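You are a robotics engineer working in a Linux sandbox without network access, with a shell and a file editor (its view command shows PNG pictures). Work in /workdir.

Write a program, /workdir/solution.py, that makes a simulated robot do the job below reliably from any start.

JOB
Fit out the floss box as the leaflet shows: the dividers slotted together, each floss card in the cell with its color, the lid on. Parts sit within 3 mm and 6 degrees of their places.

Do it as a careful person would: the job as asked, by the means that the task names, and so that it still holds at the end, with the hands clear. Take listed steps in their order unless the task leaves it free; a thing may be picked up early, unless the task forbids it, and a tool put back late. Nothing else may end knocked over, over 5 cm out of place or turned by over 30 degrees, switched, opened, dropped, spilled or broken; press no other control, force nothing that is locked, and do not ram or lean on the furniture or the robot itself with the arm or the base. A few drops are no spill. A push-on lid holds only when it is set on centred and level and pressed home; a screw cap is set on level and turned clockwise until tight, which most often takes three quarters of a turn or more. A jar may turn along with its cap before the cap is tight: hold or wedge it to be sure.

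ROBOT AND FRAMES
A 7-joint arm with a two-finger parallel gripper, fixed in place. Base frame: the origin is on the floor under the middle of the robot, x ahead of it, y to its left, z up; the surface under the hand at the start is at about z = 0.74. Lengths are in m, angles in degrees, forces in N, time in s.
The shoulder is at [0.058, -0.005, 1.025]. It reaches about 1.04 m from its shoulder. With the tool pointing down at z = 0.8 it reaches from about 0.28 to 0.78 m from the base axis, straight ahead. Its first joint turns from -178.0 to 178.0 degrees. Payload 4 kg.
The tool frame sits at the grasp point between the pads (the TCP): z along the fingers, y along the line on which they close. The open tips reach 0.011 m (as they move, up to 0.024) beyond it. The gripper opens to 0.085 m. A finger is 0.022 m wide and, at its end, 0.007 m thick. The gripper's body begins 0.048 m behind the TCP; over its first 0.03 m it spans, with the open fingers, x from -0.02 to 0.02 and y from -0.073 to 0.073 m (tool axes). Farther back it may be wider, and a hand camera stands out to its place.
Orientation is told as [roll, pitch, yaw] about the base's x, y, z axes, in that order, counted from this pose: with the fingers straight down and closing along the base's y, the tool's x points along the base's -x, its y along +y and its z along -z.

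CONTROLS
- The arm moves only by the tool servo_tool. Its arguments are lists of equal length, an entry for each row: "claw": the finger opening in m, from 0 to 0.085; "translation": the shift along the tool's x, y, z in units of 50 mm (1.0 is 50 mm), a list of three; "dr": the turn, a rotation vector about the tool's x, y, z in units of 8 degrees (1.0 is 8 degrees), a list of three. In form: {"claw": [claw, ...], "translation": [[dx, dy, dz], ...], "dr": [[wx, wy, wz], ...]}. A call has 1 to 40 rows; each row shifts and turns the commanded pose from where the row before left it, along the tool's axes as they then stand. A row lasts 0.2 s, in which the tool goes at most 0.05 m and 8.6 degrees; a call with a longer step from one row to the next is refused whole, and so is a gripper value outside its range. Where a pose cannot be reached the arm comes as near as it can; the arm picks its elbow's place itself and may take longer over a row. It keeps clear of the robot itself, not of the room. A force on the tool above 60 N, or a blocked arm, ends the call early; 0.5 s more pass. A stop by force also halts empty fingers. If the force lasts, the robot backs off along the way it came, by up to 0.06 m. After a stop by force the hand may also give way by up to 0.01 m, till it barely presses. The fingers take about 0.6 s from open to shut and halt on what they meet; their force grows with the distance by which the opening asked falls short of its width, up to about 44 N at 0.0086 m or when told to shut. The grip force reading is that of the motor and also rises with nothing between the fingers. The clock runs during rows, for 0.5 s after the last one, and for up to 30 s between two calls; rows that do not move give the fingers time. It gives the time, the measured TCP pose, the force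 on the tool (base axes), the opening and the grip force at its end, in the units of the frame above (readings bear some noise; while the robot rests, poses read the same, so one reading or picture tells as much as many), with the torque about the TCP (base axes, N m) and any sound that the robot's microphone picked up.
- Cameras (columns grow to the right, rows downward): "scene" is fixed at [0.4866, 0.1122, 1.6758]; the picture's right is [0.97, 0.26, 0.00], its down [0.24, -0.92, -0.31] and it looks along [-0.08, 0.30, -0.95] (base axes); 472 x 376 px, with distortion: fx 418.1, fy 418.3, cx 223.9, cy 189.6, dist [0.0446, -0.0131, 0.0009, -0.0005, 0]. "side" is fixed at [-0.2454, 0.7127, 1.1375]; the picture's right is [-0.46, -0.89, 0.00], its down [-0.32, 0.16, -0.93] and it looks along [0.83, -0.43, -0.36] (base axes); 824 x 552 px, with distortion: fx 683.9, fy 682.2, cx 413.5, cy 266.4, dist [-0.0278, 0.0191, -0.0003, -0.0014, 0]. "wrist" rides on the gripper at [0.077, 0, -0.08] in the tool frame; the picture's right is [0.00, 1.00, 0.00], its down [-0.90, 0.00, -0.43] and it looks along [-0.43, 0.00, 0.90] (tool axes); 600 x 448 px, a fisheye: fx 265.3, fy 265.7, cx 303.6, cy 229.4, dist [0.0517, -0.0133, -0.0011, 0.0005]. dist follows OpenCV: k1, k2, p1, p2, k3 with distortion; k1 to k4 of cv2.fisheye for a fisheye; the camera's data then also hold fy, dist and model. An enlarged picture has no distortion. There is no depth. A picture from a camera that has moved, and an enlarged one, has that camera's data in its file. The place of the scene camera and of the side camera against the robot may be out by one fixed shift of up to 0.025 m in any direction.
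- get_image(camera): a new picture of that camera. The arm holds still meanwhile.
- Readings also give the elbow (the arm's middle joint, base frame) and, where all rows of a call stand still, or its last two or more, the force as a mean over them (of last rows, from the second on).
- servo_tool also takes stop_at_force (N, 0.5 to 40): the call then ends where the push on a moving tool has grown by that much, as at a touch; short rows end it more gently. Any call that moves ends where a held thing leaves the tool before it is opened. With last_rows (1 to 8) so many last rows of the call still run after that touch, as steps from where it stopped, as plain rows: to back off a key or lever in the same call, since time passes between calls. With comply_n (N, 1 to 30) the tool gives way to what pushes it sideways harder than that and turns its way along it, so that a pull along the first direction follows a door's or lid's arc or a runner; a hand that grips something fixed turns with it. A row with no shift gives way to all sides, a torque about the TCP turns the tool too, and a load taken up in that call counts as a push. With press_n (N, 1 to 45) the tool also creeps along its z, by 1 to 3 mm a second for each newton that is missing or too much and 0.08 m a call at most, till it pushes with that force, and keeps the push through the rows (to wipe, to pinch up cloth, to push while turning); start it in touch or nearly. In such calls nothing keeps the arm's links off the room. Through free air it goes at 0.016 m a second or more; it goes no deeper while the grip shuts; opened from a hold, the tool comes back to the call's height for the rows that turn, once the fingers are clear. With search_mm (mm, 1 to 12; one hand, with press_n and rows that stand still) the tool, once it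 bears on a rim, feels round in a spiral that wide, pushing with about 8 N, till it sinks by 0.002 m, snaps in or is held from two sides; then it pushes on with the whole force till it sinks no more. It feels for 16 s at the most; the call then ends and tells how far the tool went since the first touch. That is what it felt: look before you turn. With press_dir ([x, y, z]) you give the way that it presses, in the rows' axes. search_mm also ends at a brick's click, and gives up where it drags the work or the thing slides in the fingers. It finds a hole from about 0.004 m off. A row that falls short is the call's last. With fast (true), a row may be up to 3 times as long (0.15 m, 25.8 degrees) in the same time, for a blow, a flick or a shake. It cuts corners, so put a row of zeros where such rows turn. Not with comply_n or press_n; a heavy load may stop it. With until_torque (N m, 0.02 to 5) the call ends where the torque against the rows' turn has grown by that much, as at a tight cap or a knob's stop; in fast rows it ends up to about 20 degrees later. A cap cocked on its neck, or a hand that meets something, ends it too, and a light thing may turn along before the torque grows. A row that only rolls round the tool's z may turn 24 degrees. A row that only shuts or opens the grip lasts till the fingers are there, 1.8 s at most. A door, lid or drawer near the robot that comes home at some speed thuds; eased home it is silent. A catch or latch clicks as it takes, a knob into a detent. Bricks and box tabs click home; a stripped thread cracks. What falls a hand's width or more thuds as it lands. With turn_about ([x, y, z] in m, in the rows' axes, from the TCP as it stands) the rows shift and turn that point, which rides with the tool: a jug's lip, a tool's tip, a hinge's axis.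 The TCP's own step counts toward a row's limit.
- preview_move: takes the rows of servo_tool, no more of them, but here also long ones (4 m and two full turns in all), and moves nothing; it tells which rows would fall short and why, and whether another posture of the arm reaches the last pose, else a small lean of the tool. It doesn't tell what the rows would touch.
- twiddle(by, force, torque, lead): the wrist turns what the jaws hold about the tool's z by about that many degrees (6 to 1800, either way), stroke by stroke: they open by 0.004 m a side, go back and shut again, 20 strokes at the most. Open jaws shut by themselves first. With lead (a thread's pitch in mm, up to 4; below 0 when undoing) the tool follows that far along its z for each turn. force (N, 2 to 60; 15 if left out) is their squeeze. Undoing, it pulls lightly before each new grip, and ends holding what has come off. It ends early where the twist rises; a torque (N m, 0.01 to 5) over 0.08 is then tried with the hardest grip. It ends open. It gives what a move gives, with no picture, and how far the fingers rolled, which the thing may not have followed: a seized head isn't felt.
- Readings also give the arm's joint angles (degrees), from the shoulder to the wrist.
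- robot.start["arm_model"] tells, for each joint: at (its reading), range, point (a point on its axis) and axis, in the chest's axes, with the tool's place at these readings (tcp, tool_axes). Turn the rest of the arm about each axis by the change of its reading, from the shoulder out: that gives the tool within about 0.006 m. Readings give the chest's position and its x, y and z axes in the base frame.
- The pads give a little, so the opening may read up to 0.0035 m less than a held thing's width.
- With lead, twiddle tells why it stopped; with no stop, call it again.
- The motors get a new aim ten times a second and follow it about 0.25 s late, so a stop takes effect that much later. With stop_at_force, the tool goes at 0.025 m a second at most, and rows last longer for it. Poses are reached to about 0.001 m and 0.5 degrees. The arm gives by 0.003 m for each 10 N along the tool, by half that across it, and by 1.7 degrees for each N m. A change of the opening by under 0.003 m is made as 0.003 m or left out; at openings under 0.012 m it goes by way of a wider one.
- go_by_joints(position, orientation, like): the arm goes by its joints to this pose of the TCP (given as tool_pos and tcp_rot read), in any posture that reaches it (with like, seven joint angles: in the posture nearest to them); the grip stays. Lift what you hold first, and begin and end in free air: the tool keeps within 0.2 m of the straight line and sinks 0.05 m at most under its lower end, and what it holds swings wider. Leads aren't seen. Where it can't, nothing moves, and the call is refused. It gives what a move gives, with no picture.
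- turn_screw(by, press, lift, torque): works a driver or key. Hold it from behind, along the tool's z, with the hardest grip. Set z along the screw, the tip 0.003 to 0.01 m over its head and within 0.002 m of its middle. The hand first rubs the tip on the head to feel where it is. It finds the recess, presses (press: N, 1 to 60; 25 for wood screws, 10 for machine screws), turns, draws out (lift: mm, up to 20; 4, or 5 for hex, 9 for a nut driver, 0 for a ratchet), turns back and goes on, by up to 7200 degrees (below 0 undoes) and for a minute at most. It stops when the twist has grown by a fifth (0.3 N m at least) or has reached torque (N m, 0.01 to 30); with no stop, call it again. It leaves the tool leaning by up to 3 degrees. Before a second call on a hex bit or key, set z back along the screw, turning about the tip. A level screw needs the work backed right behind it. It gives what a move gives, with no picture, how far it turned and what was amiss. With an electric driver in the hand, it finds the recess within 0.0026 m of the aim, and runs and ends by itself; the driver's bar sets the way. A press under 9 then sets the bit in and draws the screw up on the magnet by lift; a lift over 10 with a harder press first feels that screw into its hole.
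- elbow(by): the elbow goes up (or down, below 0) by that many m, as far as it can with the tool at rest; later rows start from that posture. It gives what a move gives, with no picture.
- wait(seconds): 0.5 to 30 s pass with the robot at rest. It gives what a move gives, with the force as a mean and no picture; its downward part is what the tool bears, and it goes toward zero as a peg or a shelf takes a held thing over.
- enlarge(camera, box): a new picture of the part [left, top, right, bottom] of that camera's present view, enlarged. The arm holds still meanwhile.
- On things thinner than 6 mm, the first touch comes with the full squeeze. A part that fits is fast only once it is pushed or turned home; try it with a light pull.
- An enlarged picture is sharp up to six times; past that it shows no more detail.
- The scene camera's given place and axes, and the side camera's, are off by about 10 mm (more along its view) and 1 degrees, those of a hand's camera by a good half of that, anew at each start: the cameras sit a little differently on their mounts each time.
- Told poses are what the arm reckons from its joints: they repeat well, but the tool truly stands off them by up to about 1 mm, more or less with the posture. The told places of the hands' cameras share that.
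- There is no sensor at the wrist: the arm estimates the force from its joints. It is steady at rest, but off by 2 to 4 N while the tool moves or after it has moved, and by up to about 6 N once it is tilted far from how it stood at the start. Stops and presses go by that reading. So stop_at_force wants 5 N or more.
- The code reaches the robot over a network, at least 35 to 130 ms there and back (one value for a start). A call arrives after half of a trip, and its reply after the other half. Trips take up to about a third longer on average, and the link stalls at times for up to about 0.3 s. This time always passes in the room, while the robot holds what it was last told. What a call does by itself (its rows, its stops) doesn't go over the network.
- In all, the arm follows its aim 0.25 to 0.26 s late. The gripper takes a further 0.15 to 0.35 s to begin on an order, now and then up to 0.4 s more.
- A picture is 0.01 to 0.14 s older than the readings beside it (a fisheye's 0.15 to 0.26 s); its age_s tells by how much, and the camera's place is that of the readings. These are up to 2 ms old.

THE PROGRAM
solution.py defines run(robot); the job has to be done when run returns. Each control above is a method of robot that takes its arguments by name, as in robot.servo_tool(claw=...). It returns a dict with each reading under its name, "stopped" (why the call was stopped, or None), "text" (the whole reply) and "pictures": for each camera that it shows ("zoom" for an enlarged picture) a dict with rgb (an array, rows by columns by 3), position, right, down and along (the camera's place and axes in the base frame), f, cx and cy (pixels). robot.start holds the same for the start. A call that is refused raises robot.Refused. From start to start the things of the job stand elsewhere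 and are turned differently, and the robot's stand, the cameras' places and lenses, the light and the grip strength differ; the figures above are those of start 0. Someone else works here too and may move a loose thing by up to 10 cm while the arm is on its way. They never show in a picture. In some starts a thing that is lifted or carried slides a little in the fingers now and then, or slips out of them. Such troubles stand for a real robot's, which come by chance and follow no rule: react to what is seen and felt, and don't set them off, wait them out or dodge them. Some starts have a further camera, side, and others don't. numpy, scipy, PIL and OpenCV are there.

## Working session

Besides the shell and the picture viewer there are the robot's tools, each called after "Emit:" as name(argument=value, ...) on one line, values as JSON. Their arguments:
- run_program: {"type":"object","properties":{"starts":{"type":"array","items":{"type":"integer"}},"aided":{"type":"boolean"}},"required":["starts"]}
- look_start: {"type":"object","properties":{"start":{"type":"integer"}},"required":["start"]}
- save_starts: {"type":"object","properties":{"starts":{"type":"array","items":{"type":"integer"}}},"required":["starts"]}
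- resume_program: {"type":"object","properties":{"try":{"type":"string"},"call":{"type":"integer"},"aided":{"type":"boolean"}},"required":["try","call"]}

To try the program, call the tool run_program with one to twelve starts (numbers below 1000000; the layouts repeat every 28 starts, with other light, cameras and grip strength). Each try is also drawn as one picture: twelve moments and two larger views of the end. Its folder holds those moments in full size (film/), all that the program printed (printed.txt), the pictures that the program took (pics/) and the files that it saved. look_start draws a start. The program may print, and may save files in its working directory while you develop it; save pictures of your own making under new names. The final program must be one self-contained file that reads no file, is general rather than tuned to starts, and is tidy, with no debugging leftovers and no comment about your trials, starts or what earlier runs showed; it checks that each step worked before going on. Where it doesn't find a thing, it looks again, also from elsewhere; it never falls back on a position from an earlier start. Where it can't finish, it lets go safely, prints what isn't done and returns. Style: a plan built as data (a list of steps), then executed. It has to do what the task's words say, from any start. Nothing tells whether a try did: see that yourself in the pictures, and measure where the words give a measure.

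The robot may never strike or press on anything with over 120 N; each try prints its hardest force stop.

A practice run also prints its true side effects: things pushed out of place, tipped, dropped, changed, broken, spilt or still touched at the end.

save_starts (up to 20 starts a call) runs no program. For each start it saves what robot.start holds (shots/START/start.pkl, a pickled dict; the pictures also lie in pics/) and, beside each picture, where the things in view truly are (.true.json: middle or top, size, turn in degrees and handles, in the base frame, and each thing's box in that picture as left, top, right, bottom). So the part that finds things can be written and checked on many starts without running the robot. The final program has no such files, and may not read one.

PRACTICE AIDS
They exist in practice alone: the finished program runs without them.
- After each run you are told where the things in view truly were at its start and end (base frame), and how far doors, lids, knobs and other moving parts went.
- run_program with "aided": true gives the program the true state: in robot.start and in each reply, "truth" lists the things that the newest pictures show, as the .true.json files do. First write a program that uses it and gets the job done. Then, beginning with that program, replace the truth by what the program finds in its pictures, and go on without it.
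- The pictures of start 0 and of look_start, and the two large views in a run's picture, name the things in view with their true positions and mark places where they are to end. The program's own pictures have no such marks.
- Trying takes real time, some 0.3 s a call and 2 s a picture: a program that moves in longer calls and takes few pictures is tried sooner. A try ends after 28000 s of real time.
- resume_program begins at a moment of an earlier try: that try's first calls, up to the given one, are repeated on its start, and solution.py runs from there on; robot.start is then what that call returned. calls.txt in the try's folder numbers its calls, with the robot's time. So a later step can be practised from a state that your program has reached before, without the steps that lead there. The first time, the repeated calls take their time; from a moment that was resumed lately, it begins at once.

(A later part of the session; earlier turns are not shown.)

```bash
cd /workdir && grep -v "^    move\|^  view\|^ part " runs/064_start14/log.txt | cut -c1-170 | tail -80 | head -20; cat dev/tail.py | head -120; cat dev/drop.py dev/x10.py; cat dev/lib.py
```

```text
  TILT c127 servo_tool c2 +0.1/0
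  refit box v[39] q0.89 True [575.9 378.6 748.6] y-44.1 t0.0 d[-0.8 -0.5  0. ][-0.   0.   0.6] ERR[-0.1 -0.4  0.1] ty-45.0 tt0
  read comb strip v39 True q0.91 [-0.1  0.4  0.2] [ 0.4 -0.   0.2] ERR[ 0.1 -0.3  0.8] ty-44.0 tt0
 settled comb strip False [0.4 0.4]
  refit box v[40] q0.88 True [575.9 378.6 748.6] y-44.1 t0.0 d[ 0.1 -0.   0. ][-0.  0.  0.] ERR[-0.1 -0.4  0.1] ty-45.0 tt0
  read comb strip v40 True q0.96 [-0.1  0.4  0.2] [0.3 0.1 0.1] ERR[ 0.  -0.4  0.8] ty-44.0 tt0
 settled comb strip True [0.4 0.4]
  refit box v[41] q0.85 True [576.1 378.7 748.6] y-44.0 t0.0 d[0.  0.3 0. ][-0.  0.  0.] ERR[ 0.1 -0.3  0.1] ty-45.0 tt0
  read comb strip v41 True q0.94 [0.1 0.3 0.2] [ 0.4  0.3 -0.1] ERR[ 0.3 -0.1  0.9] ty-45.0 tt0
 settled comb strip True [0.4 0.5]
===== dividers call 135 cpu 42
=== tab divider call 135 cpu 42
 take tab divider w4 lean 0 cost 1 claw 16 scoop False
  DROP at row 6 of 7 call 143 [557.3 397.  833.4]
TROUBLE the tab divider slipped out
  refit box v[44] q0.78 True [576.7 378.6 748.6] y-44.1 t0.0 d[0.6 0.3 0. ][-0.  0. -0.] ERR[ 0.7 -0.4  0.1] ty-45.0 tt0
  read tab divider v44 True q0.74 [-0.2  0.8  1.2] [ 1.2 -0.5  1.1] ERR[ -1.2  -1.7 -12.2] ty-43.0 tt9
 settled tab divider False [1.3 1.7]
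=== tab divider call 149 cpu 43
 take tab divider w4 lean 0 cost 1 claw 16 scoop False


# ================= dev hooks
import pickle, time, traceback
np.set_printoptions(precision=1, suppress=True, linewidth=200)
class Dev: go_on=False; log=None; job=None; n=0; truth=[]; calls=0; t0=time.process_time()
def say(*a): print(*a, file=Dev.log, flush=True)
def P(T): return f"{T[:3,3]} y{yaw_of(T):.1f} t{tilt_of(T):.1f}"
def state():
    j=Dev.job; f=lambda t:(t.name,t.pose,t.seat)
    return dict(colours=[t.colours for t in j.parts],astray=[t.astray for t in j.parts],mount=j.eye.mount,box=j.box and j.box.pose,lid=j.lid and j.lid.pose,parts=[f(t) for t in j.parts],rails=[t.pose for t in j.rails],
                ground=[(t.name,t.pose,t.shape.high[:2]) for t in j.trays+[j.mat] if t],held=j.parts.index(j.held) if j.held in j.parts else ('lid' if j.held else None),hold=j.hold)
def hook(cls,name,after=None,before=None):
    old=getattr(cls,name)
    def new(self,*a,**k):
        if before: before(self,*a,**k)
        r=old(self,*a,**k)
        if after: after(self,r,*a,**k)
        return r
    setattr(cls,name,new)
def watch(n,r):
    j=Dev.job
    if not (j and j.box): return
    seats=[('c1',0,10),('c2',0,-10)]+[(f'd{k+1}',x,0) for k,x in enumerate((-25.5,-8.5,8.5,25.5))]+[(k[:3] if k!='grey' else 'gry',*v) for k,v in CELLS.items()]
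    b=[t for t in r['truth'] if t['name']=='floss box']
    if not b: return
    B=level(*np.multiply(b[0]['centre'],1000),yaw_of(j.box.pose)); out=[]; seen=Dev.__dict__.get('seen') or {}
    for s in seats:
        nm='comb strip' if s[0] in('c1','c2') else 'tab divider' if s[0][0]=='d' else 'floss card'
        c=[(carry(inv(B),np.multiply([t['centre']],1000))[0][:2]-s[1:],t) for t in r['truth'] if t['name']==nm and t['centre'][2]<0.773]
        c=[x for x in c if norm(x[0])<7]
        if c and abs(c[0][1]['tilt']-seen.get(s[0],0))>=2:
            seen[s[0]]=c[0][1]['tilt']; out.append(f"{s[0]} {c[0][0][1 if nm[0]=='c' else 0]:+.1f}/{c[0][1]['tilt']}")
    Dev.seen=seen
    if out: say(f'  TILT c{Dev.calls} {n}',*out)
class Spy:
    def __init__(s,r): s._r=r; s.start=r.start; s.Refused=r.Refused; Dev.truth=r.start.get('truth',[])
    def __getattr__(s,n):
        def f(**k):
            r=getattr(s._r,n)(**k); Dev.calls+=1
            if r.get('truth'): Dev.truth=r['truth']; watch(n,r)
            return r
        return f
def on_view(e,v,*a):
    Dev.n+=1; v.n=Dev.n
    ok,buf=cv2.imencode('.png',v.rgb)
    pickle.dump(dict(png=buf,lens=v.lens,tool=v.tool,width=v.width,state=state(),truth=Dev.truth),open(f'v{Dev.n}.pkl','wb'))
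    say(f'  view {Dev.n} call {Dev.calls}')
hook(Eye,'view',on_view)
def on_move(a,r,*g,**k):
    d=a.reading; say(f"    move c{Dev.calls} t{d['time']} {a.tool[:3,3]} {a.split(a.tool)[3:]} e{(a.tool-g[-1])[:3,3] if g else ''} w{a.width:.1f} j{np.round(d['joint angles'][2:]).astype(int)} F{d['wrist_force']}",r or '',d.get('sound') or '')
hook(Arm,'move',on_move)
def truth_of(t):
    nm='floss card' if 'card' in t.name else 'floss box' if t.name=='box' else t.name
    c=[x for x in Dev.truth if x['name']==nm]
    if not c: return ''
    m=t.middle if t.name!='box' else t.pose[:3,3]+(0,0,9.5)
    x=min(c,key=lambda x:norm(np.multiply(x['centre'],1000)-m)); e=m-np.multiply(x['centre'],1000)
    return f"ERR{e} ty{x.get('yaw')} tt{x.get('tilt')}" if norm(e)<30 else 'ERR none near'
_fit=fit
def fit(*a,**k):
    r=_fit(*a,**k); Dev.last=r; return r
def on_refit(j,r,t,views,spread,*a,**k):
    say(f"  refit {t.name} v{[v.n for v in views]} q{Dev.last[1]:.2f} {r} {P(Dev.last[0])} d{(inv(Dev.before)@Dev.last[0])[:3,3]}{turn_of(inv(Dev.before)@Dev.last[0])}",truth_of(t))
hook(Bench,'refit',on_refit,lambda j,t,*a,**k:setattr(Dev,'before',t.pose))
hook(Bench,'read_seat',lambda j,r,t,v:say(f"  read {t.name} v{v.n} {r} q{Dev.contrast if t.shape is CARD else Dev.last[1]:.2f}",(inv(j.box.pose@t.seat)@t.pose)[:3,3],turn_of(inv(j.box.pose@t.seat)@t.pose),truth_of(t)))
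_fc=flange_contrast
def flange_contrast(*a):
    r=_fc(*a); Dev.contrast=r.max(); return r
hook(Arm,'unwind',before=lambda a,at:say(' UNWIND',a.reading['joint angles']))
hook(Job,'take',before=lambda j,t,g:say(f' take {t.name} w{g.width} lean {180-tilt_of(g.tool):.0f} cost {g.cost:.0f} claw {g.claw} scoop {g.entry is not g.tool}'))
hook(Job,"ease_in",lambda j,r,s:r or say(" EASE failed"))
hook(Job,"sink",lambda j,r,s:r or say(" SINK failed"))
hook(Job,'measure_lid',lambda j,r:say('  lid hold',j.hold[:3,3],turn_of(j.hold@DOWN),f'q{Dev.last[1]:.2f}'))
hook(Job,'settle',lambda j,r,t:say(f' settled {t.name} {r}',np.array(misfit(t,j.box.pose@t.seat))))
if 0: hook(Job,'sits',lambda j,r,t:say(f' sits {t.name} {r}',np.array(misfit(t,j.box.pose@t.seat))))
hook(Bench,'find_lid',lambda j,r:say(' lid',P(j.lid.pose),Dev.last[1]))
hook(Bench,'feel_floor',lambda j,r:say(' felt',j.box.pose[2,3],r is not None and r[2,3]))
hook(Bench,'measure_box',lambda j,r,*a:say(' box',P(j.box.pose),truth_of(j.box),'mount',(inv(j.eye.told)@j.eye.mount)[:3,3],turn_of(inv(j.eye.told)@j.eye.mount)))
hook(Bench,'find_parts',lambda j,r,*a:[say(' part',t.name,P(t.pose),truth_of(t)) for t in j.parts])
def on_search(j,r,t,spot,*a):
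    g=sorted(Dev.found,key=lambda g:-g[0][0]-.3*g[0][1]); Dev.found=[]
    say(f' search {t.name} {j.parts.index(t)} v{Dev.n} at {spot[:2]} {r[0]:.2f}',' '.join(f'{e:.2f}/{p:.2f}'+'*'*(f is r[1]) for (e,p),f in g[:4]),P(r[1]),truth_of(Thing(t.name,t.shape,r[1])))
hook(Bench,'search',on_search)
Dev.found=[]; _sup=support
def support(p,f,*a):
    r=_sup(p,f,*a); Dev.found.append((r,f)); return r
for nm in ('shelves','put_down','push','make_room','tip_over'): hook(Job,nm,before=lambda j,t,*a,nm=nm:say(f' {nm} {t.name} call {Dev.calls}'))
_init=Trouble.__init__
def _tr(s,*a): _init(s,*a); say('TROUBLE',*a)
Trouble.__init__=_tr
hook(Bench,'__init__',before=lambda j,*a:setattr(Dev,'job',j))
def step(title,f):
    def g(j,*a):
        say('=====',title,'call',Dev.calls,f'cpu {time.process_time()-Dev.t0:.0f}'); pickle.dump(state(),open(f's{Dev.calls}.pkl','wb'))
        try: return getattr(j,f.__name__)(*a)
        except Trouble as e:
            say('FAILED',title,e)
            raise
    return g
_settle=Job.settle
def settle(j,p):
    if not j.by_seat(p): say('===',p.name,'call',Dev.calls,f'cpu {time.process_time()-Dev.t0:.0f}'); pickle.dump(state(),open(f's{Dev.calls}.pkl','wb'))
    try: return _settle(j,p)
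    except Trouble as e:
        if not Dev.go_on: raise
        say('FAILED',p.name,e); p.seat=None; return True
Job.settle=settle
_run=run
def run(robot):
    Dev.log=open('log.txt','w'); Dev.n=0; Dev.calls=0
    PLAN[:]=[(s[0],step(s[0],s[1]),*s[2:]) for s in PLAN]
    try: _run(Spy(robot))
    except Exception: say(traceback.format_exc()); print(traceback.format_exc()[-600:])
    say('END',f'cpu {time.process_time()-Dev.t0:.0f}')
SH=lambda n: COMB if 'comb' in n else DIVIDER if 'div' in n else CARD
def resumed(robot,start,file):
    """A Job as it stood in an earlier run."""
    Dev.log=open('log.txt','w'); Dev.n=0; Dev.calls=0
    spy=Spy(robot); now=spy.start; spy.start=pickle.load(open(f'/workdir/shots/{start}/start.pkl','rb'))
# harness: lets go of parts on their way to the box
class Drop: on=False; done=set(); rng=None; which=lambda j,t:True
def _flag(j,t,*a):
    if id(t) not in Drop.done and Drop.which(j,t): Drop.on=True; Drop.done.add(id(t))
hook(Job,'bring',before=_flag)
_move=Arm.move
def move(a,*goals,**k):
    if not (Drop.on and goals): return _move(a,*goals,**k)
    Drop.on=False
    if Drop.rng is None: Drop.rng=np.random.default_rng(SEED+int(abs(a.robot.start['tool_pos'][0])*1e4))
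    sh,tu=a.rows(a.aim,goals,k.get('step',35.0)); n=len(sh); r=int(Drop.rng.integers(1,n)); m=min(n,r+3,40)
    a.reading=a.robot.servo_tool(claw=[0]*r+[(a.width+12)/1000]*(m-r),translation=sh[:m],dr=tu[:m]); a.aim=a.tool
    say(f'  DROP at row {r} of {n} call {Dev.calls}',a.tool[:3,3]); a.claw=0; _move(a,rest=1); return 'dropped'
Arm.move=move
SEED=0
Dev.go_on=True
PLAN[:]=[PLAN[0],PLAN[1],('dividers',Job.fit_in,LEAFLET['tab dividers'][:2]),('cards',Job.fit_in,CARDS[:1])]
Drop.order=[]
def _which(j,t):
    if id(t) not in Drop.order: Drop.order.append(id(t))
    return Drop.order.index(id(t)) in (1,2,3,4)
Drop.which=_which; SEED=5
hook(Job,'set_down',before=lambda j,t,T,u:say(' set_down',t.name,T[:3,3],j.arm.split(T)[3:],u))
hook(Job,'lower',before=lambda j,p:tilt_of(p)>60 and tilt_of(p)<120 and say(' shelf slant',round(abs(90-tilt_of(p)))))
import glob,pickle,sys,time
src=''.join(open(f).read() for f in sorted(glob.glob('/workdir/src/*.py')))
exec(compile(src,'core','exec'))
np.set_printoptions(precision=2,suppress=True,linewidth=160)
def montage(ims,cols,size,out='/workdir/dev/a.png',names=None):
    o=[]
    for i,im in enumerate(ims):
        if im.ndim==2: im=np.dstack([np.clip(im*(255 if im.max()<=1.5 else 1),0,255).astype(np.uint8)]*3)
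        k=size/max(im.shape[:2]); im=cv2.resize(im[:,:,::-1],None,fx=k,fy=k,interpolation=cv2.INTER_AREA if k<1 else cv2.INTER_CUBIC)
        c=np.zeros((size,size,3),np.uint8); c[:im.shape[0],:im.shape[1]]=im[:size,:size]
        if names: cv2.putText(c,str(names[i]),(3,14),0,0.45,(0,255,255),1)
        o.append(c)
    while len(o)%cols: o.append(o[0]*0)
    cv2.imwrite(out,np.vstack([np.hstack(o[i:i+cols]) for i in range(0,len(o),cols)]))
def loadview(e,mount):
    v=View.__new__(View); v.rgb=e['rgb']; v.lens=e['lens']; v.tool=e['tool']; v.width=e['width']; v.frame=v.tool@mount; v.cache={}; return v
def loadrun(s,run='012'):
    return pickle.load(open(f'/workdir/runs/{run}_start{s}/data.pkl','rb'))
S12=[2,3,4,5,6,7,8,10,13,17,22,25]
def overlay(v,items,k=1,im=None):
    im=cv2.resize(v.rgb,None,fx=k,fy=k,interpolation=cv2.INTER_CUBIC) if im is None else im
    for it in items:
        sh,T=it[:2]; col=it[2] if len(it)>2 else (255,0,255)
        keep=sh.seen(T,v,it[3] if len(it)>3 else [])
        for u in (v.pixels(carry(T,sh.points[keep]))+.5)*k-.5:
            if abs(u).max()<5000: cv2.circle(im,(int(u[0]*16),int(u[1]*16)),12,col,-1,cv2.LINE_AA,4)
    return im
SH=lambda n: COMB if 'comb' in n else DIVIDER if 'div' in n else CARD
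def restore(j,st):
    j.box=Thing('box',BOX,st['box']) if st['box'] is not None else None
    j.lid=Thing('lid',LID,st['lid']) if st['lid'] is not None else None
    j.parts=[Thing(n,SH(n),T) for n,T,_ in st['parts']]
    for p,(n,T,seat) in zip(j.parts,st['parts']): p.seat=seat
    for p,c,a in zip(j.parts,st.get('colours',[]),st.get('astray',[])): p.colours=c; p.astray=a
    j.rails=[Thing('rails',RAILS[p.shape],T) for p,T in zip(j.parts,st['rails'])]
    g=[slab(n,T,h) for n,T,h in st['ground']]; j.trays=[t for t in g if t.name=='tray']; j.mat=([t for t in g if t.name=='mat']+[None])[0]
    j.held=None if st['held'] is None else j.lid if st['held']=='lid' else j.parts[st['held']]; j.hold=st['hold']
    return j
class FakeRobot:
    def __init__(s,start=0): s.start=pickle.load(open(f'/workdir/shots/{start}/start.pkl','rb'))
def V(run,n):
    d=glob.glob(f'/workdir/runs/{run}*')[0]; e=pickle.load(open(f'{d}/v{n}.pkl','rb')); e['rgb']=cv2.imdecode(e['png'],1)
    v=loadview(e,e['state']['mount']); v.state=e['state']; v.truth=e['truth']; v.n=n; return v
def J(v):
    j=restore(Job(FakeRobot()),v.state); j.eye.mount=v.state['mount']
    j.arm.__class__=type('A',(Arm,),dict(tool=v.tool,width=v.width)); j.arm.aim=v.tool
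    if j.held: j.held.pose=v.tool@j.hold
    return j
def marks(v,sh,T,others=(),k=1,im=None):
    im=cv2.resize(v.rgb,None,fx=k,fy=k,interpolation=cv2.INTER_CUBIC) if im is None else im
    pts,uv,ac,w=edges_found(sh,T,v,1.5,others); p=v.pixels(carry(T,pts)); ok=np.minimum(1,1.5*w)*(abs(((p-uv)*ac).sum(1))<1.3)
    for u,o in zip((p+.5)*k-.5,ok): cv2.circle(im,(int(u[0]*16),int(u[1]*16)),16,(0,255,0) if o>.6 else (255,255,0) if o>0 else (255,0,0),-1,cv2.LINE_AA,4)
    return im
```

```bash
cd /workdir && cat src/b_shapes.py | sed -n 1,215p; cat src/f_plan.py
```

```text
# ---------------------------------------------------------------- shapes

def block(x, y, z):
    """A block from its three ranges; a single number stands for minus to plus that."""
    return np.array([sorted(r) if np.ndim(r) else (-r, r) for r in (x, y, z)], float).T


def loop(corners):
    return list(zip(corners, corners[1:] + corners[:1]))


def ring(x, y, z):
    (x0, y0, _), (x1, y1, _) = block(x, y, 0)
    return loop([(x0, y0, z), (x1, y0, z), (x1, y1, z), (x0, y1, z)])


def outline(half, y=0.0):
    """The edges round a plate, from the (x, z) corners of its right half."""
    return loop([(x, y, z) for x, z in half + [(-x, z) for x, z in half[::-1]]])


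def plate(half, thick):
    across = [((s * x, -thick / 2, z), (s * x, thick / 2, z)) for x, z in half for s in (1, -1)]
    return outline(half, thick / 2) + outline(half, -thick / 2) + across


def dots(edges, spacing, least=0, lengthwise=1.0):
    """Points along edges, with the edges' directions; those along x may stand wider apart."""
    points, ways = [], []
    for a, b in np.array(edges, float):
        length = norm(b - a)
        count = max(round(length / spacing / (lengthwise if abs(b - a)[0] > 0.9 * length else 1) + 0.2), least)
        points += [a + (b - a) * (0.5 + 0.9 * ((k + 0.5) / count - 0.5)) for k in range(count)]
        ways += [(b - a) / length] * count
    return np.array(points), np.array(ways)


def screened(points, eye, blocks):
    """Which points lie behind one of the blocks."""
    ray = eye - points
    ray = np.where(abs(ray) < 1e-9, 1e-9, ray)[:, None]
    near, far = (blocks[:, 0] + 0.2 - points[:, None]) / ray, (blocks[:, 1] - 0.2 - points[:, None]) / ray
    enter, leave = np.minimum(near, far).max(2), np.maximum(near, far).min(2)
    return ((leave > np.maximum(enter, 0)) & (enter < 1)).any(1)


def surface(blocks, spacing=2.0):
    points = []
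    for low, high in blocks:
        ticks = [np.linspace(a, b, 2 + int((b - a) / spacing)) for a, b in zip(low, high)]
        cells = np.stack(np.meshgrid(*ticks), -1).reshape(-1, 3)
        points.append(cells[((cells == low) | (cells == high)).any(1)])
    return np.vstack(points)


class Shape:
    """What a thing fills (blocks), its edges, and a few points on them for a first search."""

    def __init__(self, blocks, edges=None, rough=None, spacing=1.5, lengthwise=1.0, faint=False):
        self.blocks, self.faint = np.array(blocks), faint
        self.low, self.high = self.blocks[:, 0].min(0), self.blocks[:, 1].max(0)
        self.middle = (self.low + self.high) / 2
        self.twins = [np.eye(4), HALF_TURN]
        if edges:
            self.points, self.ways = dots(edges, spacing, 2, lengthwise)
            self.rough = dots(rough or edges, 4 * spacing)

    def skin(self):
        return surface(self.blocks)

    def corners(self):
        return surface(self.blocks, 25)

    def room(self, frame, points):
        """How far the nearest of the points stays outside."""
        points = frame[:3, :3].T @ (points - frame[:3, 3]).T
        points = points[:, ((points > self.low[:, None] - 5) & (points < self.high[:, None] + 5)).all(0)]
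        return min(np.maximum(low[:, None] - points, points - high[:, None]).max(0).min(initial=5)
                   for low, high in self.blocks)

    def seen(self, frame, view, others):
        points = carry(frame, self.points)
        keep = view.shows(view.pixels(points))
        for shape, place in [(self, frame), (hand_shape(view.width), view.tool), *others]:
            local = carry(inv(place), np.vstack([points[keep], view.frame[:3, 3]]))
            keep[keep] = ~screened(local[:-1], local[-1], shape.blocks)
        return keep


def tip_of(claw):
    """How far the fingertips stand beyond the TCP at an opening."""
    return 24 - 57.15 + np.sqrt(57.15 ** 2 - (claw / 2 - 5.9) ** 2)


def hand_shape(claw):
    return hand_at(round(2 * claw) / 4)


@functools.lru_cache(None)
def hand_at(gap):
    tip = tip_of(2 * gap)
    finger = [(11, 0, 7, 0, 38), (7.5, 7, 12, 5.6, 9.5), (7.5, 7, 15, 9.5, 26), (14, 4, 24, 26, 40),
              (19, 3, 36, 40, 52), (19, 3, 52 - gap / 2, 52, tip + 48)]
    blocks = [block(x, (s * (gap + y0), s * (gap + y1)), (tip - z0, tip - z1))
              for x, y0, y1, z0, z1 in finger for s in (1, -1)]
    return Shape(blocks + [block(20, 52 + gap / 2, (-78, -48)), block(45, 52 + gap / 2, (-220, -78))])


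def pads_shape(claw):
    return Shape([block(12, (side * (claw / 2 - 1), side * 12), (-14, 24)) for side in (1, -1)])


class Plate(Shape):
    """A flat part: x along it, y through it, z up from its lower edge.

    faces are points (x, z) in its own colour and, if any, in white. holds and spare_holds are places (x, z, direction,
    depth) for a grip by the faces, at the upper edge and at the others. pinches are places (x, z, direction, width)
    for a grip across the part where it lies flat.
    """

    def __init__(self, blocks, edges, rough, thick, faces, holds, spare_holds, pinches, reversible=False, spacing=1.5):
        super().__init__(blocks, edges, rough, spacing, lengthwise=2)
        self.thick, self.holds, self.spare_holds, self.pinches = thick, holds, spare_holds, pinches
        self.faces = [np.array([(x, 0, z) for x, z in face], float) for face in faces]
        self.height = self.high[2]
        if reversible:
            self.twins += [pose((0, 0, self.height), (180, 0, 0)) @ twin for twin in self.twins]


COMB_HALF = [(41.5, 0), (42.5, 1), (42.5, 24)] + [
    corner for x in (25.5, 8.5) for corner in
    ((x + 3.7, 24), (x + 2.5, 22), (x + 2.5, 11.5), (x - 2.5, 11.5), (x - 2.5, 22), (x - 3.7, 24))]
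COMB = Plate([block(42.5, 2, (0, 11.5))] + [block(x, 2, (11.5, 24)) for x in
                                            ((-42.5, -28), (-23, -11), (-6, 6), (11, 23), (28, 42.5))],
             plate(COMB_HALF, 4), outline(COMB_HALF), thick=4,
             faces=[itertools.product((-35, -17, 0, 17, 35), (5, 19))],
             holds=[(x, 24, 0, 7.5) for x in (0, 17, -17, 25, -25)],
             spare_holds=[(x, 0, 180, 9) for x in (0, 25, -25)] + [(42.5 * s, 12, 90 * s, 12) for s in (1, -1)],
             pinches=[(x, 12, 0, 24) for x in (0, 17, -17, 33, -33)])

DIVIDER_HALF = [(6.3, 0), (7.5, 2), (7.5, 12.5), (12.5, 12.5), (12.5, 2), (13.7, 0), (51.5, 0), (52.5, 1), (52.5, 24),
                (10, 24), (10, 35), (7, 38)]
DIVIDER = Plate([block(52.5, 2, (12.5, 24)), block(10, 2, (24, 35)), block(7, 2, (35, 38))] +
                [block(x, 2, (0, 12.5)) for x in ((-52.5, -12.5), (-7.5, 7.5), (12.5, 52.5))],
                plate(DIVIDER_HALF, 4), outline(DIVIDER_HALF), thick=4,
                faces=[[*itertools.product((-46, -24, 0, 24, 46), (6, 18)), (0, 32)]],
                holds=[(0, 38, 0, 7)] + [(x, 24, 0, 7) for x in (27, -27, 38, -38)],
                spare_holds=[(x, 0, 180, 9) for x in (0, 30, -30)] + [(52.5 * s, 12, 90 * s, 12) for s in (1, -1)],
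                pinches=[(0, 19, 0, 38)] + [(x, 12, 0, 24) for x in (25, -25, 42, -42)] + [(0, 37, 90, 20)])

FLANGES = [[(16.2, z), (19, z + 2.2), (19, z + 5.3), (16.2, z + 7.5)] for z in (0, 33.5)]
FLOSS_SIDES = [((x, 0, 9), (x, 0, 32)) for x in (-15.5, 15.5)]
CARD = Plate([block(18, .75, (0, 41)), block(19, .75, (2, 39)), block(15.3, 1.5, (7.5, 33.5)), block(11, 3.7, (8.5, 32.5))],
             plate(FLANGES[0], 1.5) + plate(FLANGES[1], 1.5),
             outline(FLANGES[0]) + outline(FLANGES[1]) + FLOSS_SIDES, thick=1.5,
             faces=[itertools.product((-9, 0, 9), (13, 20.5, 28)), itertools.product((-14, -6, 6, 14), (3, 38))],
             holds=[(x, 41, 0, 6) for x in (0, 8, -8)], spare_holds=[(19, z, 90, 7) for z in (-4, 45)],
             pinches=[(0, 20.5, 90, 38), (0, 20.5, 0, 41)], reversible=True, spacing=1.1)

# In the hand a card is seen edge on, where only the tips of its flanges tell how it has turned about the grip.
FLANGE_TIPS = [((s * x, -.75, z), (s * x, .75, z)) for _, (x, z), *_ in FLANGES for s in (1, -1)]
HELD_CARD = Shape(CARD.blocks, plate(FLANGES[0], 1.5) + plate(FLANGES[1], 1.5) + 4 * FLANGE_TIPS, spacing=1.1, lengthwise=2)
HELD_CARD.middle = np.array([0, 0, 38.0])


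def resting_card(top):
    """How a card rests in its cell with its top that far aside: upright, or with its floss against one side."""
    lean = np.sign(top) * np.arctan(max(0, abs(top) - 2.8) / 17)
    return pose((0, top - CARD.height * np.tan(lean), 0.75 * abs(lean)), (-np.degrees(lean), 0, 0))


RESTS = np.array([level(0, 0, 0, yaw) @ resting_card(top)
                  for yaw in np.arange(-9, 9.1, 1) for top in np.arange(-10, 10.1, 0.25)])
COLOURS = {"red": (165, 40, 50), "orange": (225, 110, 50), "yellow": (225, 185, 55), "green": (65, 130, 60),
           "teal": (30, 115, 115), "blue": (45, 65, 145), "purple": (120, 70, 160), "pink": (235, 145, 175),
           "grey": (145, 140, 145), "black": (50, 47, 50)}
FLOSS = {"red": (163, 66, 63), "orange": (173, 89, 44), "yellow": (163, 137, 42), "green": (49, 97, 55),
         "teal": (55, 109, 104), "blue": (48, 70, 135), "purple": (104, 62, 129), "pink": (170, 104, 129),
         "grey": (117, 110, 110), "black": (62, 60, 58)}
CELLS = {name: (side * (17 * (k % 5) - 34), side * 32.5)
         for k, name in enumerate(COLOURS) for side in [1 if k < 5 else -1]}
COMB_TOPS = np.array([(x + d, y, 24.0) for x in range(-34, 35, 17) for d in (-2, 2) for y in (-10, 10)])
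WALLS = ([block(x, 57.5, (0, 23.5)) for x in ((-46.5, -40.5), (40.5, 46.5))] +
         [block(46.5, y, (0, 23.5)) for y in ((-57.5, -53), (53, 57.5))] +
         [block(x, 61, (0, 14)) for x in ((-50, -46), (46, 50))] +
         [block(50, y, (0, 14)) for y in ((-61, -57), (57, 61))] + [block(50, 61, (-5, 0))])
PATCHES = [edge for x, y in CELLS.values() for edge in ring((x - 6, x + 6), (y - 18, y + 18), 0)]
BOX_FLOOR = Shape(WALLS, PATCHES, spacing=2)
BOX = Shape(WALLS, PATCHES + ring(45.8, 56.8, 24) + ring(46.5, 57.5, 23.3) + ring(41.2, 53.7, 24) +
            ring(40.5, 53, 23.3) + ring(50, 61, 13.4), spacing=3)


def circle(radius, z):
    return loop([(radius * np.cos(a), radius * np.sin(a), z) for a in np.arange(20) * np.pi / 10])


KNOB_COLOUR, MAT_COLOUR = (130, 60, 170), (60, 125, 90)
LID = Shape([block(49.5, 60.5, (0, 33))] + [block(x, y, (33, 52.5)) for x, y in ((8.8, 3), (6.6, 6.6), (3, 8.8))],
            ring(49.5, 60.5, 33) + ring(49.8, 60.8, 0) + circle(9.4, 52.5) + circle(9.5, 33.5), spacing=2, faint=True)
LID_SEAT = level(0, 0, 14)
LID_TURNS = [level(0, 0, 0, yaw) for yaw in range(0, 180, 3)]
LID_TILTS = [level(0, 0, 0, bearing) @ pose(turn=(tilt, 0, 0)) @ turn
             for tilt in (7, 14, 22, 30) for bearing in range(0, 360, 30) for turn in LID_TURNS[::2]]
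RAILS = {shape: Shape([block(length, (side * gap, side * (gap + 5)), (0, 5.5)) for side in (1, -1)],
                      ring(length, (gap, gap + 5), 5.5) + ring(length, (-gap, -gap - 5), 5.5))
         for shape, length, gap in ((COMB, 31, 2.3), (DIVIDER, 39.5, 2.3), (CARD, 19, 1.1))}
TABLE, FELT_OVER_FLOOR, MAT_UNDER_FLOOR, TABLE_UNDER_FLOOR = 740, 1.6, 5.2, 8.4


# ---------------------------------------------------------------- the plan

CARDS = [(f"{colour} card", level(x, y, 0, 90)) for colour, (x, y) in CELLS.items()]
LEAFLET = {"comb strips": [("comb strip", level(0, y, 0)) for y in (10, -10)],
           "tab dividers": [("tab divider", level(x, 0, 0, 90)) for x in (-25.5, -8.5, 8.5, 25.5)],
           "first row of cards": CARDS[:5],
           "second row of cards": CARDS[5:]}
PLAN = ([("find the box and the parts", Job.survey)] +
        [(title, Job.fit_in, seats) for title, seats in LEAFLET.items()] +
        [("lid", Job.close_box)])


def run(robot):
    job = Job(robot)
    for k, (title, action, *arguments) in enumerate(PLAN):
        try:
            action(job, *arguments)
        except (Trouble, robot.Refused) as trouble:
            print(f"Stopped at '{title}': {trouble}. Not done:", ", ".join(step[0] for step in PLAN[k:]))
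            break
    else:
        print("The floss box is fitted out and closed.")
    job.stand_clear()
```

```bash
cd /workdir && grep -v "^    move\|^  view\|^ part \|UNWIND" runs/064_start30/log.txt | cut -c1-165 | sed -n 12,100p; sed -n 120,140p dev/tail.py; cat dev/x9.py
```

```text
  read comb strip v18 True q0.94 [-0.2  0.3  0.2] [0.8 0.  0. ] ERR[ 0.1 -1.   0.5] ty-45.0 tt0
 settled comb strip False [0.3 0.8]
=== comb strip call 52 cpu 9
 take comb strip w4 lean 0 cost 1 claw 16 scoop False
  DROP at row 23 of 26 call 60 [535.7 406.6 818.3]
TROUBLE the comb strip slipped out
  refit box v[21] q0.82 True [541.  412.8 748.3] y-45.0 t0.0 d[-0.2  0.1  0. ][-0.  0. -0.] ERR[ 0.  -1.2 -0.2] ty-45.0 tt0
  read comb strip v21 True q0.66 [-0.1  1.3  0.3] [ 2.6 -0.3  2.7] ERR[ -3.6   3.3 -12.4] ty-43.0 tt18
 settled comb strip False [0.8 3.7]
  refit box v[22] q0.82 True [541.  412.8 748.3] y-45.0 t0.0 d[-0.1  0.   0. ][-0.  0. -0.] ERR[ 0.  -1.2 -0.2] ty-45.0 tt0
  read comb strip v22 True q0.66 [-0.2  1.3  0.4] [ 2.6 -0.1  2.7] ERR[ -3.7   3.4 -12.3] ty-43.0 tt18
 settled comb strip True [0.8 3.7]
  refit box v[23] q0.83 True [541.2 412.9 748.3] y-44.9 t0.0 d[0.1 0.2 0. ][-0.  0.  0.] ERR[ 0.2 -1.1 -0.2] ty-45.0 tt0
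  read comb strip v23 True q0.94 [-0.2 -0.1  0.2] [-0.1  0.1  0. ] ERR[ 0.1 -0.9  0.5] ty-45.0 tt0
 settled comb strip True [0.3 0.2]
===== dividers call 70 cpu 11
=== tab divider call 70 cpu 11
 take tab divider w4 lean 0 cost 1 claw 16 scoop False
  DROP at row 2 of 8 call 78 [551.5 345.  832.8]
TROUBLE the tab divider slipped out
  refit box v[26, 27, 28] q0.78 True [541.  412.5 748.3] y-44.9 t0.0 d[ 0.1 -0.4  0. ][ 0. -0.  0.] ERR[-0.  -1.5 -0.2] ty-45.0 tt0
 search tab divider 5 v28 at [551.7 345.3] 1.19 0.56/0.53* 0.56/0.53 0.55/0.53 0.55/0.53 [554.9 342.9 744.9] y50.7 t90.2 ERR[ 0.6 -1.1 -0.1] ty137.0 tt90
 lid [749.6 300.6 749.3] y44.5 t0.0 0.5433583855628967
 shelves tab divider call 92
 take tab divider w20 lean 0 cost 60 claw 24 scoop False
TROUBLE something is in the fingers' way
  refit box v[31, 32, 33] q0.78 True [540.9 412.4 748.3] y-45.0 t0.0 d[ 0.1 -0.2 -0. ][-0.  -0.  -0.1] ERR[-0.1 -1.6 -0.2] ty-45.0 tt0
 search tab divider 5 v33 at [569.6 330.9] 1.21 0.56/0.55* [554.7 342.9 744.6] y50.6 t90.3 ERR[ 0.4 -1.1 -0.5] ty137.0 tt90
 lid [749.9 300.1 750.7] y44.6 t0.0 0.7121899127960205
 shelves tab divider call 107
 take tab divider w20 lean 0 cost 58 claw 24 scoop False
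TROUBLE something is in the fingers' way
  refit box v[36, 37, 38] q0.75 True [541.  412.4 748.3] y-45.0 t0.0 d[ 0.   0.1 -0. ][-0. -0.  0.] ERR[-0.  -1.6 -0.2] ty-45.0 tt0
 search tab divider 5 v38 at [569.4 330.9] 1.21 0.57/0.52* [554.7 342.9 744.4] y50.8 t90.0 ERR[ 0.4 -1.1 -0.6] ty137.0 tt90
 lid [749.8 300.6 750.5] y44.6 t0.0 0.6995069980621338
 shelves tab divider call 122
 take tab divider w20 lean 0 cost 72 claw 24 scoop False
TROUBLE something is in the fingers' way
  refit box v[41, 42, 43] q0.72 True [540.9 412.2 748.3] y-45.0 t0.0 d[ 0.1 -0.1  0. ][ 0. -0.  0.] ERR[-0.1 -1.8 -0.2] ty-45.0 tt0
 search tab divider 5 v43 at [569.4 330.9] 1.18 0.56/0.49* [554.6 342.8 744.4] y50.7 t89.9 ERR[ 0.3 -1.2 -0.5] ty137.0 tt90
 push tab divider call 133
  refit box v[44, 45, 46] q0.73 True [540.9 412.5 748.3] y-44.9 t0.0 d[-0.2  0.2 -0. ][-0. -0.  0.] ERR[-0.1 -1.5 -0.2] ty-45.0 tt0
 search tab divider 5 v46 at [563.  323.1] 1.20 0.57/0.49* [548.9 335.5 744.2] y50.9 t90.1 ERR[ 0.6 -1.4 -0.8] ty140.0 tt90
 lid [749.8 300.6 750.3] y44.6 t0.0 0.6694971919059753
 shelves tab divider call 148
 take tab divider w24 lean 0 cost 8 claw 40 scoop False
 put_down tab divider call 151
 set_down tab divider [494.5 304.  765.3] [-0.   0.   0.  92.7] False
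  refit box v[49, 50, 51] q0.30 False [541.1 409.7 748.3] y-46.3 t0.0 d[ 2.  -1.8  0. ][-0.  -0.  -1.3] ERR[ 14.9 -10.5  -0.2] ty-55.0 tt0
 search tab divider 5 v51 at [484.8 327.6] 1.14 0.53/0.50* [469.3 315.4 743.2] y128.7 t89.6 ERR[-0.8 -0.8 -1.6] ty18.0 tt90
 lid [749.8 300.4 750.1] y44.6 t0.0 0.5973037481307983
 shelves tab divider call 166
 take tab divider w24 lean 1 cost 19 claw 35 scoop False
 shelf slant 0
 search tab divider 5 v56 at [699.1 326.7] 1.17 0.58/0.43* [712.3 313.4 784.4] y-135.0 t90.0 ERR[-0.1 -1.1 -0.6] ty142.0 tt90
 take tab divider w4 lean 50 cost 47 claw 19 scoop False
 put_down tab divider call 184
 set_down tab divider [485.2 327.6 798. ] [  0.   0.   0. -45.] True
 take tab divider w4 lean 0 cost 1 claw 16 scoop False
  refit box v[59] q0.31 False [544.8 410.6 748.3] y-45.2 t0.0 d[4.1 1.5 0. ][-0.  -0.  -0.2] ERR[ 12.9 -20.5  -0.2] ty-58.0 tt0
  refit box v[62] q0.73 True [529.2 431.4 748.3] y-57.4 t0.0 d[0.7 0.3 0. ][-0.  -0.   0.1] ERR[ 1.2 -1.6 -0.2] ty-58.0 tt0
  refit tab divider v[63] q0.83 True [515.1 454.  779.3] y-147.5 t0.4 d[-0.1  0.5  0.2][ 0.1  0.1 -0.1] ERR[ 1.  -1.1  0.3] ty123.0 tt1
  refit tab divider v[64] q0.90 True [515.9 453.8 769.3] y-147.4 t0.5 d[-0.4 -0.1  0.3][0.  0.4 0.1] ERR[ 0.9 -0.4  0.3] ty123.0 tt0
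  refit tab divider v[65] q0.95 True [515.2 454.  756.9] y-147.3 t0.5 d[ 0.4 -0.2 -0.1][-0.1 -0.5  0.1] ERR[ 0.3 -1.  -0.1] ty122.0 tt1
  TILT c212 servo_tool c1 +0.3/2
 SINK failed
  refit box v[66] q0.72 True [528.2 432.  748.3] y-56.9 t0.0 d[-1.1 -0.5  0. ][ 0.  -0.   0.6] ERR[ 0.2 -1.  -0.2] ty-57.0 tt0
  refit tab divider v[67] q0.98 True [515.1 452.4 779.1] y-147.3 t0.4 d[ 0.3 -0.  -0.2][-0.1 -0.3  0. ] ERR[ 0.2 -0.5  0.1] ty123.0 tt0
  TILT c218 servo_tool c1 +0.3/0
  refit tab divider v[68] q0.94 True [515.  453.3 769.3] y-146.8 t0.4 d[-0.3  0.1  0.2][0.  0.3 0. ] ERR[ 0.9 -0.8  0.3] ty123.0 tt0
  refit tab divider v[69] q0.93 True [514.3 454.3 757.2] y-146.8 t0.0 d[ 0.4 -0.1 -0.2][-0.  -0.4  0. ] ERR[ 0.3 -0.7  0.2] ty123.0 tt0
 SINK failed
  refit box v[70] q0.71 True [527.7 433.  748.3] y-56.6 t0.0 d[-1.1  0.1  0. ][-0.  -0.   0.2] ERR[ 0.7 -1.  -0.2] ty-57.0 tt0
  refit tab divider v[71] q0.96 True [514.2 453.4 778.9] y-146.8 t0.0 d[0. 0. 0.][-0. -0.  0.] ERR[ 0.2 -0.6 -0.1] ty123.0 tt0
  refit tab divider v[72] q0.90 True [514.  453.9 769.3] y-146.8 t0.3 d[ 0.2 -0.1  0.1][-0.1 -0.3  0. ] ERR[ 0.1 -1.   0.3] ty123.0 tt0
  refit tab divider v[73] q0.83 True [513.2 455.1 757.2] y-146.8 t0.3 d[ 0.   0.1 -0.1][ 0.1  0.1 -0. ] ERR[ 0.3 -0.8  0.2] ty123.0 tt0
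 SINK failed
TROUBLE the tab divider does not go in
 put_down tab divider call 232
 set_down tab divider [456.3 355.  797.7] [ 0.8 -0.1  0.  45.1] True
 take tab divider w4 lean 0 cost 2 claw 16 scoop False
  refit box v[76] q0.73 True [527.  433.1 748.3] y-55.9 t0.0 d[-0.4 -0.5  0. ][-0.  -0.   0.8] ERR[ 0.  -0.9 -0.2] ty-56.0 tt0
  refit tab divider v[77] q0.97 True [514.  453.8 779.8] y-146.4 t0.1 d[-0.3  0.1  0.1][-0.1  0.3  0.2] ERR[ 0.9 -1.2 -0.2] ty123.0 tt0
  refit tab divider v[78] q0.95 True [512.3 453.8 768.6] y-145.8 t0.0 d[0. 0. 0.][-0.  -0.1 -0.1] ERR[ 0.3 -1.2 -0.4] ty124.0 tt0
  refit tab divider v[79] q0.95 True [513.2 455.2 756.9] y-145.9 t0.2 d[-0.3  0.   0.2][-0.   0.2 -0. ] ERR[ 1.2 -0.8 -0.1] ty124.0 tt0
 SINK failed
  TILT c255 servo_tool c1 -0.0/4
  refit box v[80] q0.74 True [526.5 433.  748.3] y-54.9 t0.0 d[-0.2 -0.5 -0. ][0. 0. 1.] ERR[ 0.5 -1.  -0.2] ty-55.0 tt0
  refit tab divider v[81] q0.93 True [512.2 453.9 779.1] y-145.8 t0.8 d[ 0.4 -0.3 -0.2][-0.2 -0.3  0.1] ERR[ 0.4 -1.   0.1] ty124.0 tt1
    spy=Spy(robot); now=spy.start; spy.start=pickle.load(open(f'/workdir/shots/{start}/start.pkl','rb'))
    j=Job(spy); j.arm.reading=now; j.arm.aim=j.arm.tool; j.arm.claw=j.arm.width
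    st=pickle.load(open('/workdir/runs/'+file,'rb')); st=st.get('state',st); j.eye.mount=st['mount']
    j.box=Thing('box',BOX,st['box']); j.lid=Thing('lid',LID,st['lid'])
    j.parts=[Thing(n,SH(n),T) for n,T,_ in st['parts']]
    for p,(n,T,seat),H in zip(j.parts,st['parts'],st['rails']): p.seat=seat
    for p,c,a in zip(j.parts,st.get('colours',[]),st.get('astray',[])): p.colours=c; p.astray=a
    j.rails=[Thing('rails',RAILS[p.shape],T) for p,T in zip(j.parts,st['rails'])]
    g=[slab(n,T,h) for n,T,h in st['ground']]; j.trays=[t for t in g if t.name=='tray']; j.mat=([t for t in g if t.name=='mat']+[None])[0]
    return j
def on_tipped(j,r,c):
    t=[x for x in Dev.truth if x['name']=='floss card' and norm(np.multiply(x['centre'],1000)-c.middle)<8]
    Dev.tip=f"{r:+.0f}/{Dev.contrast:.2f}/{t[0]['tilt'] if t else '?'}"; say('  tipped',c.name,Dev.tip,f'w{j.arm.width:.1f} v{Dev.n}')
hook(Job,'has_tipped',on_tipped)
hook(Job,'measure_hold',lambda j,r:say(f'  refit {j.held.name} v[{Dev.n}] q{Dev.last[1]:.2f} True {P(j.held.pose)} d{(inv(Dev.h0)@j.hold)[:3,3]}{turn_of(inv(Dev.h0)@j.hold)}',truth_of(j.held)),lambda j:setattr(Dev,'h0',j.hold))
def run(robot):
    j=resumed(robot,19,'047_start19/v22.pkl'); a=j.arm
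    st=pickle.load(open('/workdir/runs/047_start19/v21.pkl','rb'))['state']
    c=j.parts[st['held']]; j.held=c; j.hold=st['hold']; a.claw=0
    j.hold=st['hold']@pose(COMB.middle+(.1,.2,-.4),(.1,-.3,0))@pose(-COMB.middle)
    def tt():
        return [(t['centre'],t['tilt']) for t in Dev.truth if t['name'] in('comb strip','floss box') and norm(np.multiply(t['centre'],1000)-c.middle)<(12 if t['name']=='comb strip' else 60)]
    try:
        for k,off in enumerate([(0,0),(1,0),(-1,0),(0,1),(2,0),(-2,0),(0,-1),(1.5,1),(-1.5,-1),(3,0),(-3,0),(0,1.6),(0,-1.6)]):
            seat=j.bring(c,lambda:0) if k else j.handy(COMB,j.box.pose@c.seat,j.hold,0)
            b=j.box.pose; j.ease_in(seat@level(*off,0)); stop=a.reading['stopped']; j.check_hold()
            j.check_box(j.eye.zoom(j.box.middle,85)); say('res',off,stop and stop[:20],a.reading['wrist_force'],'box moved',(inv(seat)@j.box.pose@inv(b)@seat)[:2,3],tt())
    except Exception: say(traceback.format_exc())
```

```bash
cd /workdir && cat dev/ed.py; grep -n "view 104 \|view 103 " runs/064_start11/log.txt; grep -n "view 44 " runs/064_start14/log.txt; grep -n "view 21 " runs/064_start30/log.txt; ls shots | tr '\n' ' '; echo; for d in runs/05[7-9]_* runs/06[01]_*; do [ -f $d/log.txt ] && echo $d $(grep "===== lid" $d/log.txt); done; sed -n '/^class Eye/,$p' src/a_base.py
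```

```text
def sub(f,a,b,n=1):
    f='/workdir/'+f; s=open(f).read(); assert s.count(a)==n,(f,a,s.count(a)); open(f,'w').write(s.replace(a,b))
def between(f,a,b,new):
    f='/workdir/'+f; s=open(f).read(); assert s.count(a)==1,(a,s.count(a)); i=s.index(a); k=s.index(b,i) if b else len(s); open(f,'w').write(s[:i]+new+s[k:])
A,B,C,D,E,F='src/a_base.py src/b_shapes.py src/c_fit.py src/d_bench.py src/e_job.py src/f_plan.py'.split()
502:  view 103 call 371
515:  view 104 call 381
214:  view 44 call 149
98:  view 21 call 66
0 1 10 11 12 13 14 15 16 17 18 19 2 20 21 22 23 24 25 26 27 28 29 3 30 31 32 33 34 35 36 37 38 39 4 5 6 7 8 9 
runs/057_start29
runs/057_start30 ===== lid call 675 cpu 111
runs/057_start31
runs/057_start32
runs/057_start33
runs/057_start34
runs/057_start35
runs/057_start36
runs/058_start0
runs/059_start29 ===== lid call 562 cpu 146
runs/059_start31 ===== lid call 504 cpu 46
runs/059_start32 ===== lid call 474 cpu 42
runs/059_start33 ===== lid call 540 cpu 56
runs/059_start34 ===== lid call 524 cpu 50
runs/059_start36 ===== lid call 527 cpu 49
runs/060_start37 ===== lid call 481 cpu 54
runs/060_start38 ===== lid call 548 cpu 62
runs/060_start40 ===== lid call 480 cpu 52
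runs/060_start41
runs/060_start43 ===== lid call 592 cpu 133
runs/060_start44
runs/060_start45 ===== lid call 443 cpu 44
runs/061_start41 ===== lid call 538 cpu 63
runs/061_start44 ===== lid call 463 cpu 70
runs/061_start46 ===== lid call 464 cpu 41
runs/061_start49 ===== lid call 443 cpu 44
runs/061_start50 ===== lid call 426 cpu 41
runs/061_start53
class Eye:
    """The wrist camera. Its mount is corrected once it has been measured."""

    def __init__(self, arm):
        self.arm = arm
        self.lens = View(arm.robot.start["pictures"]["wrist"])
        self.told = inv(arm.tool) @ self.lens.frame
        self.mount = self.told.copy()

    def view(self, picture):
        view = View(picture)
        view.tool, view.width = self.arm.tool, self.arm.width
        view.tool[:3, :3] = view.frame[:3, :3] @ self.told[:3, :3].T
        view.frame = view.tool @ self.mount
        return view

    def wide(self):
        return self.view(self.arm.robot.get_image(camera="wrist")["pictures"]["wrist"])

    def zoom(self, at, radius):
        """An enlarged picture of the ball of that radius round a place."""
        self.lens.frame = self.arm.tool @ self.mount
        rows, columns = self.lens.rgb.shape[:2]
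        half = np.clip(self.lens.lens["f"] * np.arctan(radius / norm(at - self.lens.frame[:3, 3])), 45, 150)
        u, v = np.clip(self.lens.pixels(np.asarray(at, float)), half, (columns - half, rows - half))
        box = [int(round(c)) for c in (u - half, v - half, u + half, v + half)]
        return self.view(self.arm.robot.enlarge(camera="wrist", box=box)["pictures"]["zoom"])

    def stand(self, at, distance, turn=0.0, lean=25.0, swing=0.0, ahead=12.0):
        """A reachable tool pose that shows a place from that distance, ahead of the picture's middle."""
        for extra in sorted(range(-40, 60, 4), key=abs):
            frame = level(*at, self.arm.easy_yaw(at)) @ pose(turn=(0, lean + extra, 0)) @ pose(turn=(swing, 0, 0))
            camera = frame @ level(0, 0, 0, turn) @ DOWN @ pose(turn=turn_of(self.mount))
            sight = camera[:3, :3] @ (0, -np.sin(np.radians(ahead)), np.cos(np.radians(ahead)))
            camera[:3, 3] -= distance * sight
            if self.arm.reaches(camera @ inv(self.mount)):
                break
        return camera @ inv(self.mount)
```

Emit:
save_starts(starts=[30])

```text
shots/30: start.pkl, pics/000_scene.true.json, pics/000_wrist.true.json, pics/000_side.true.json
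```

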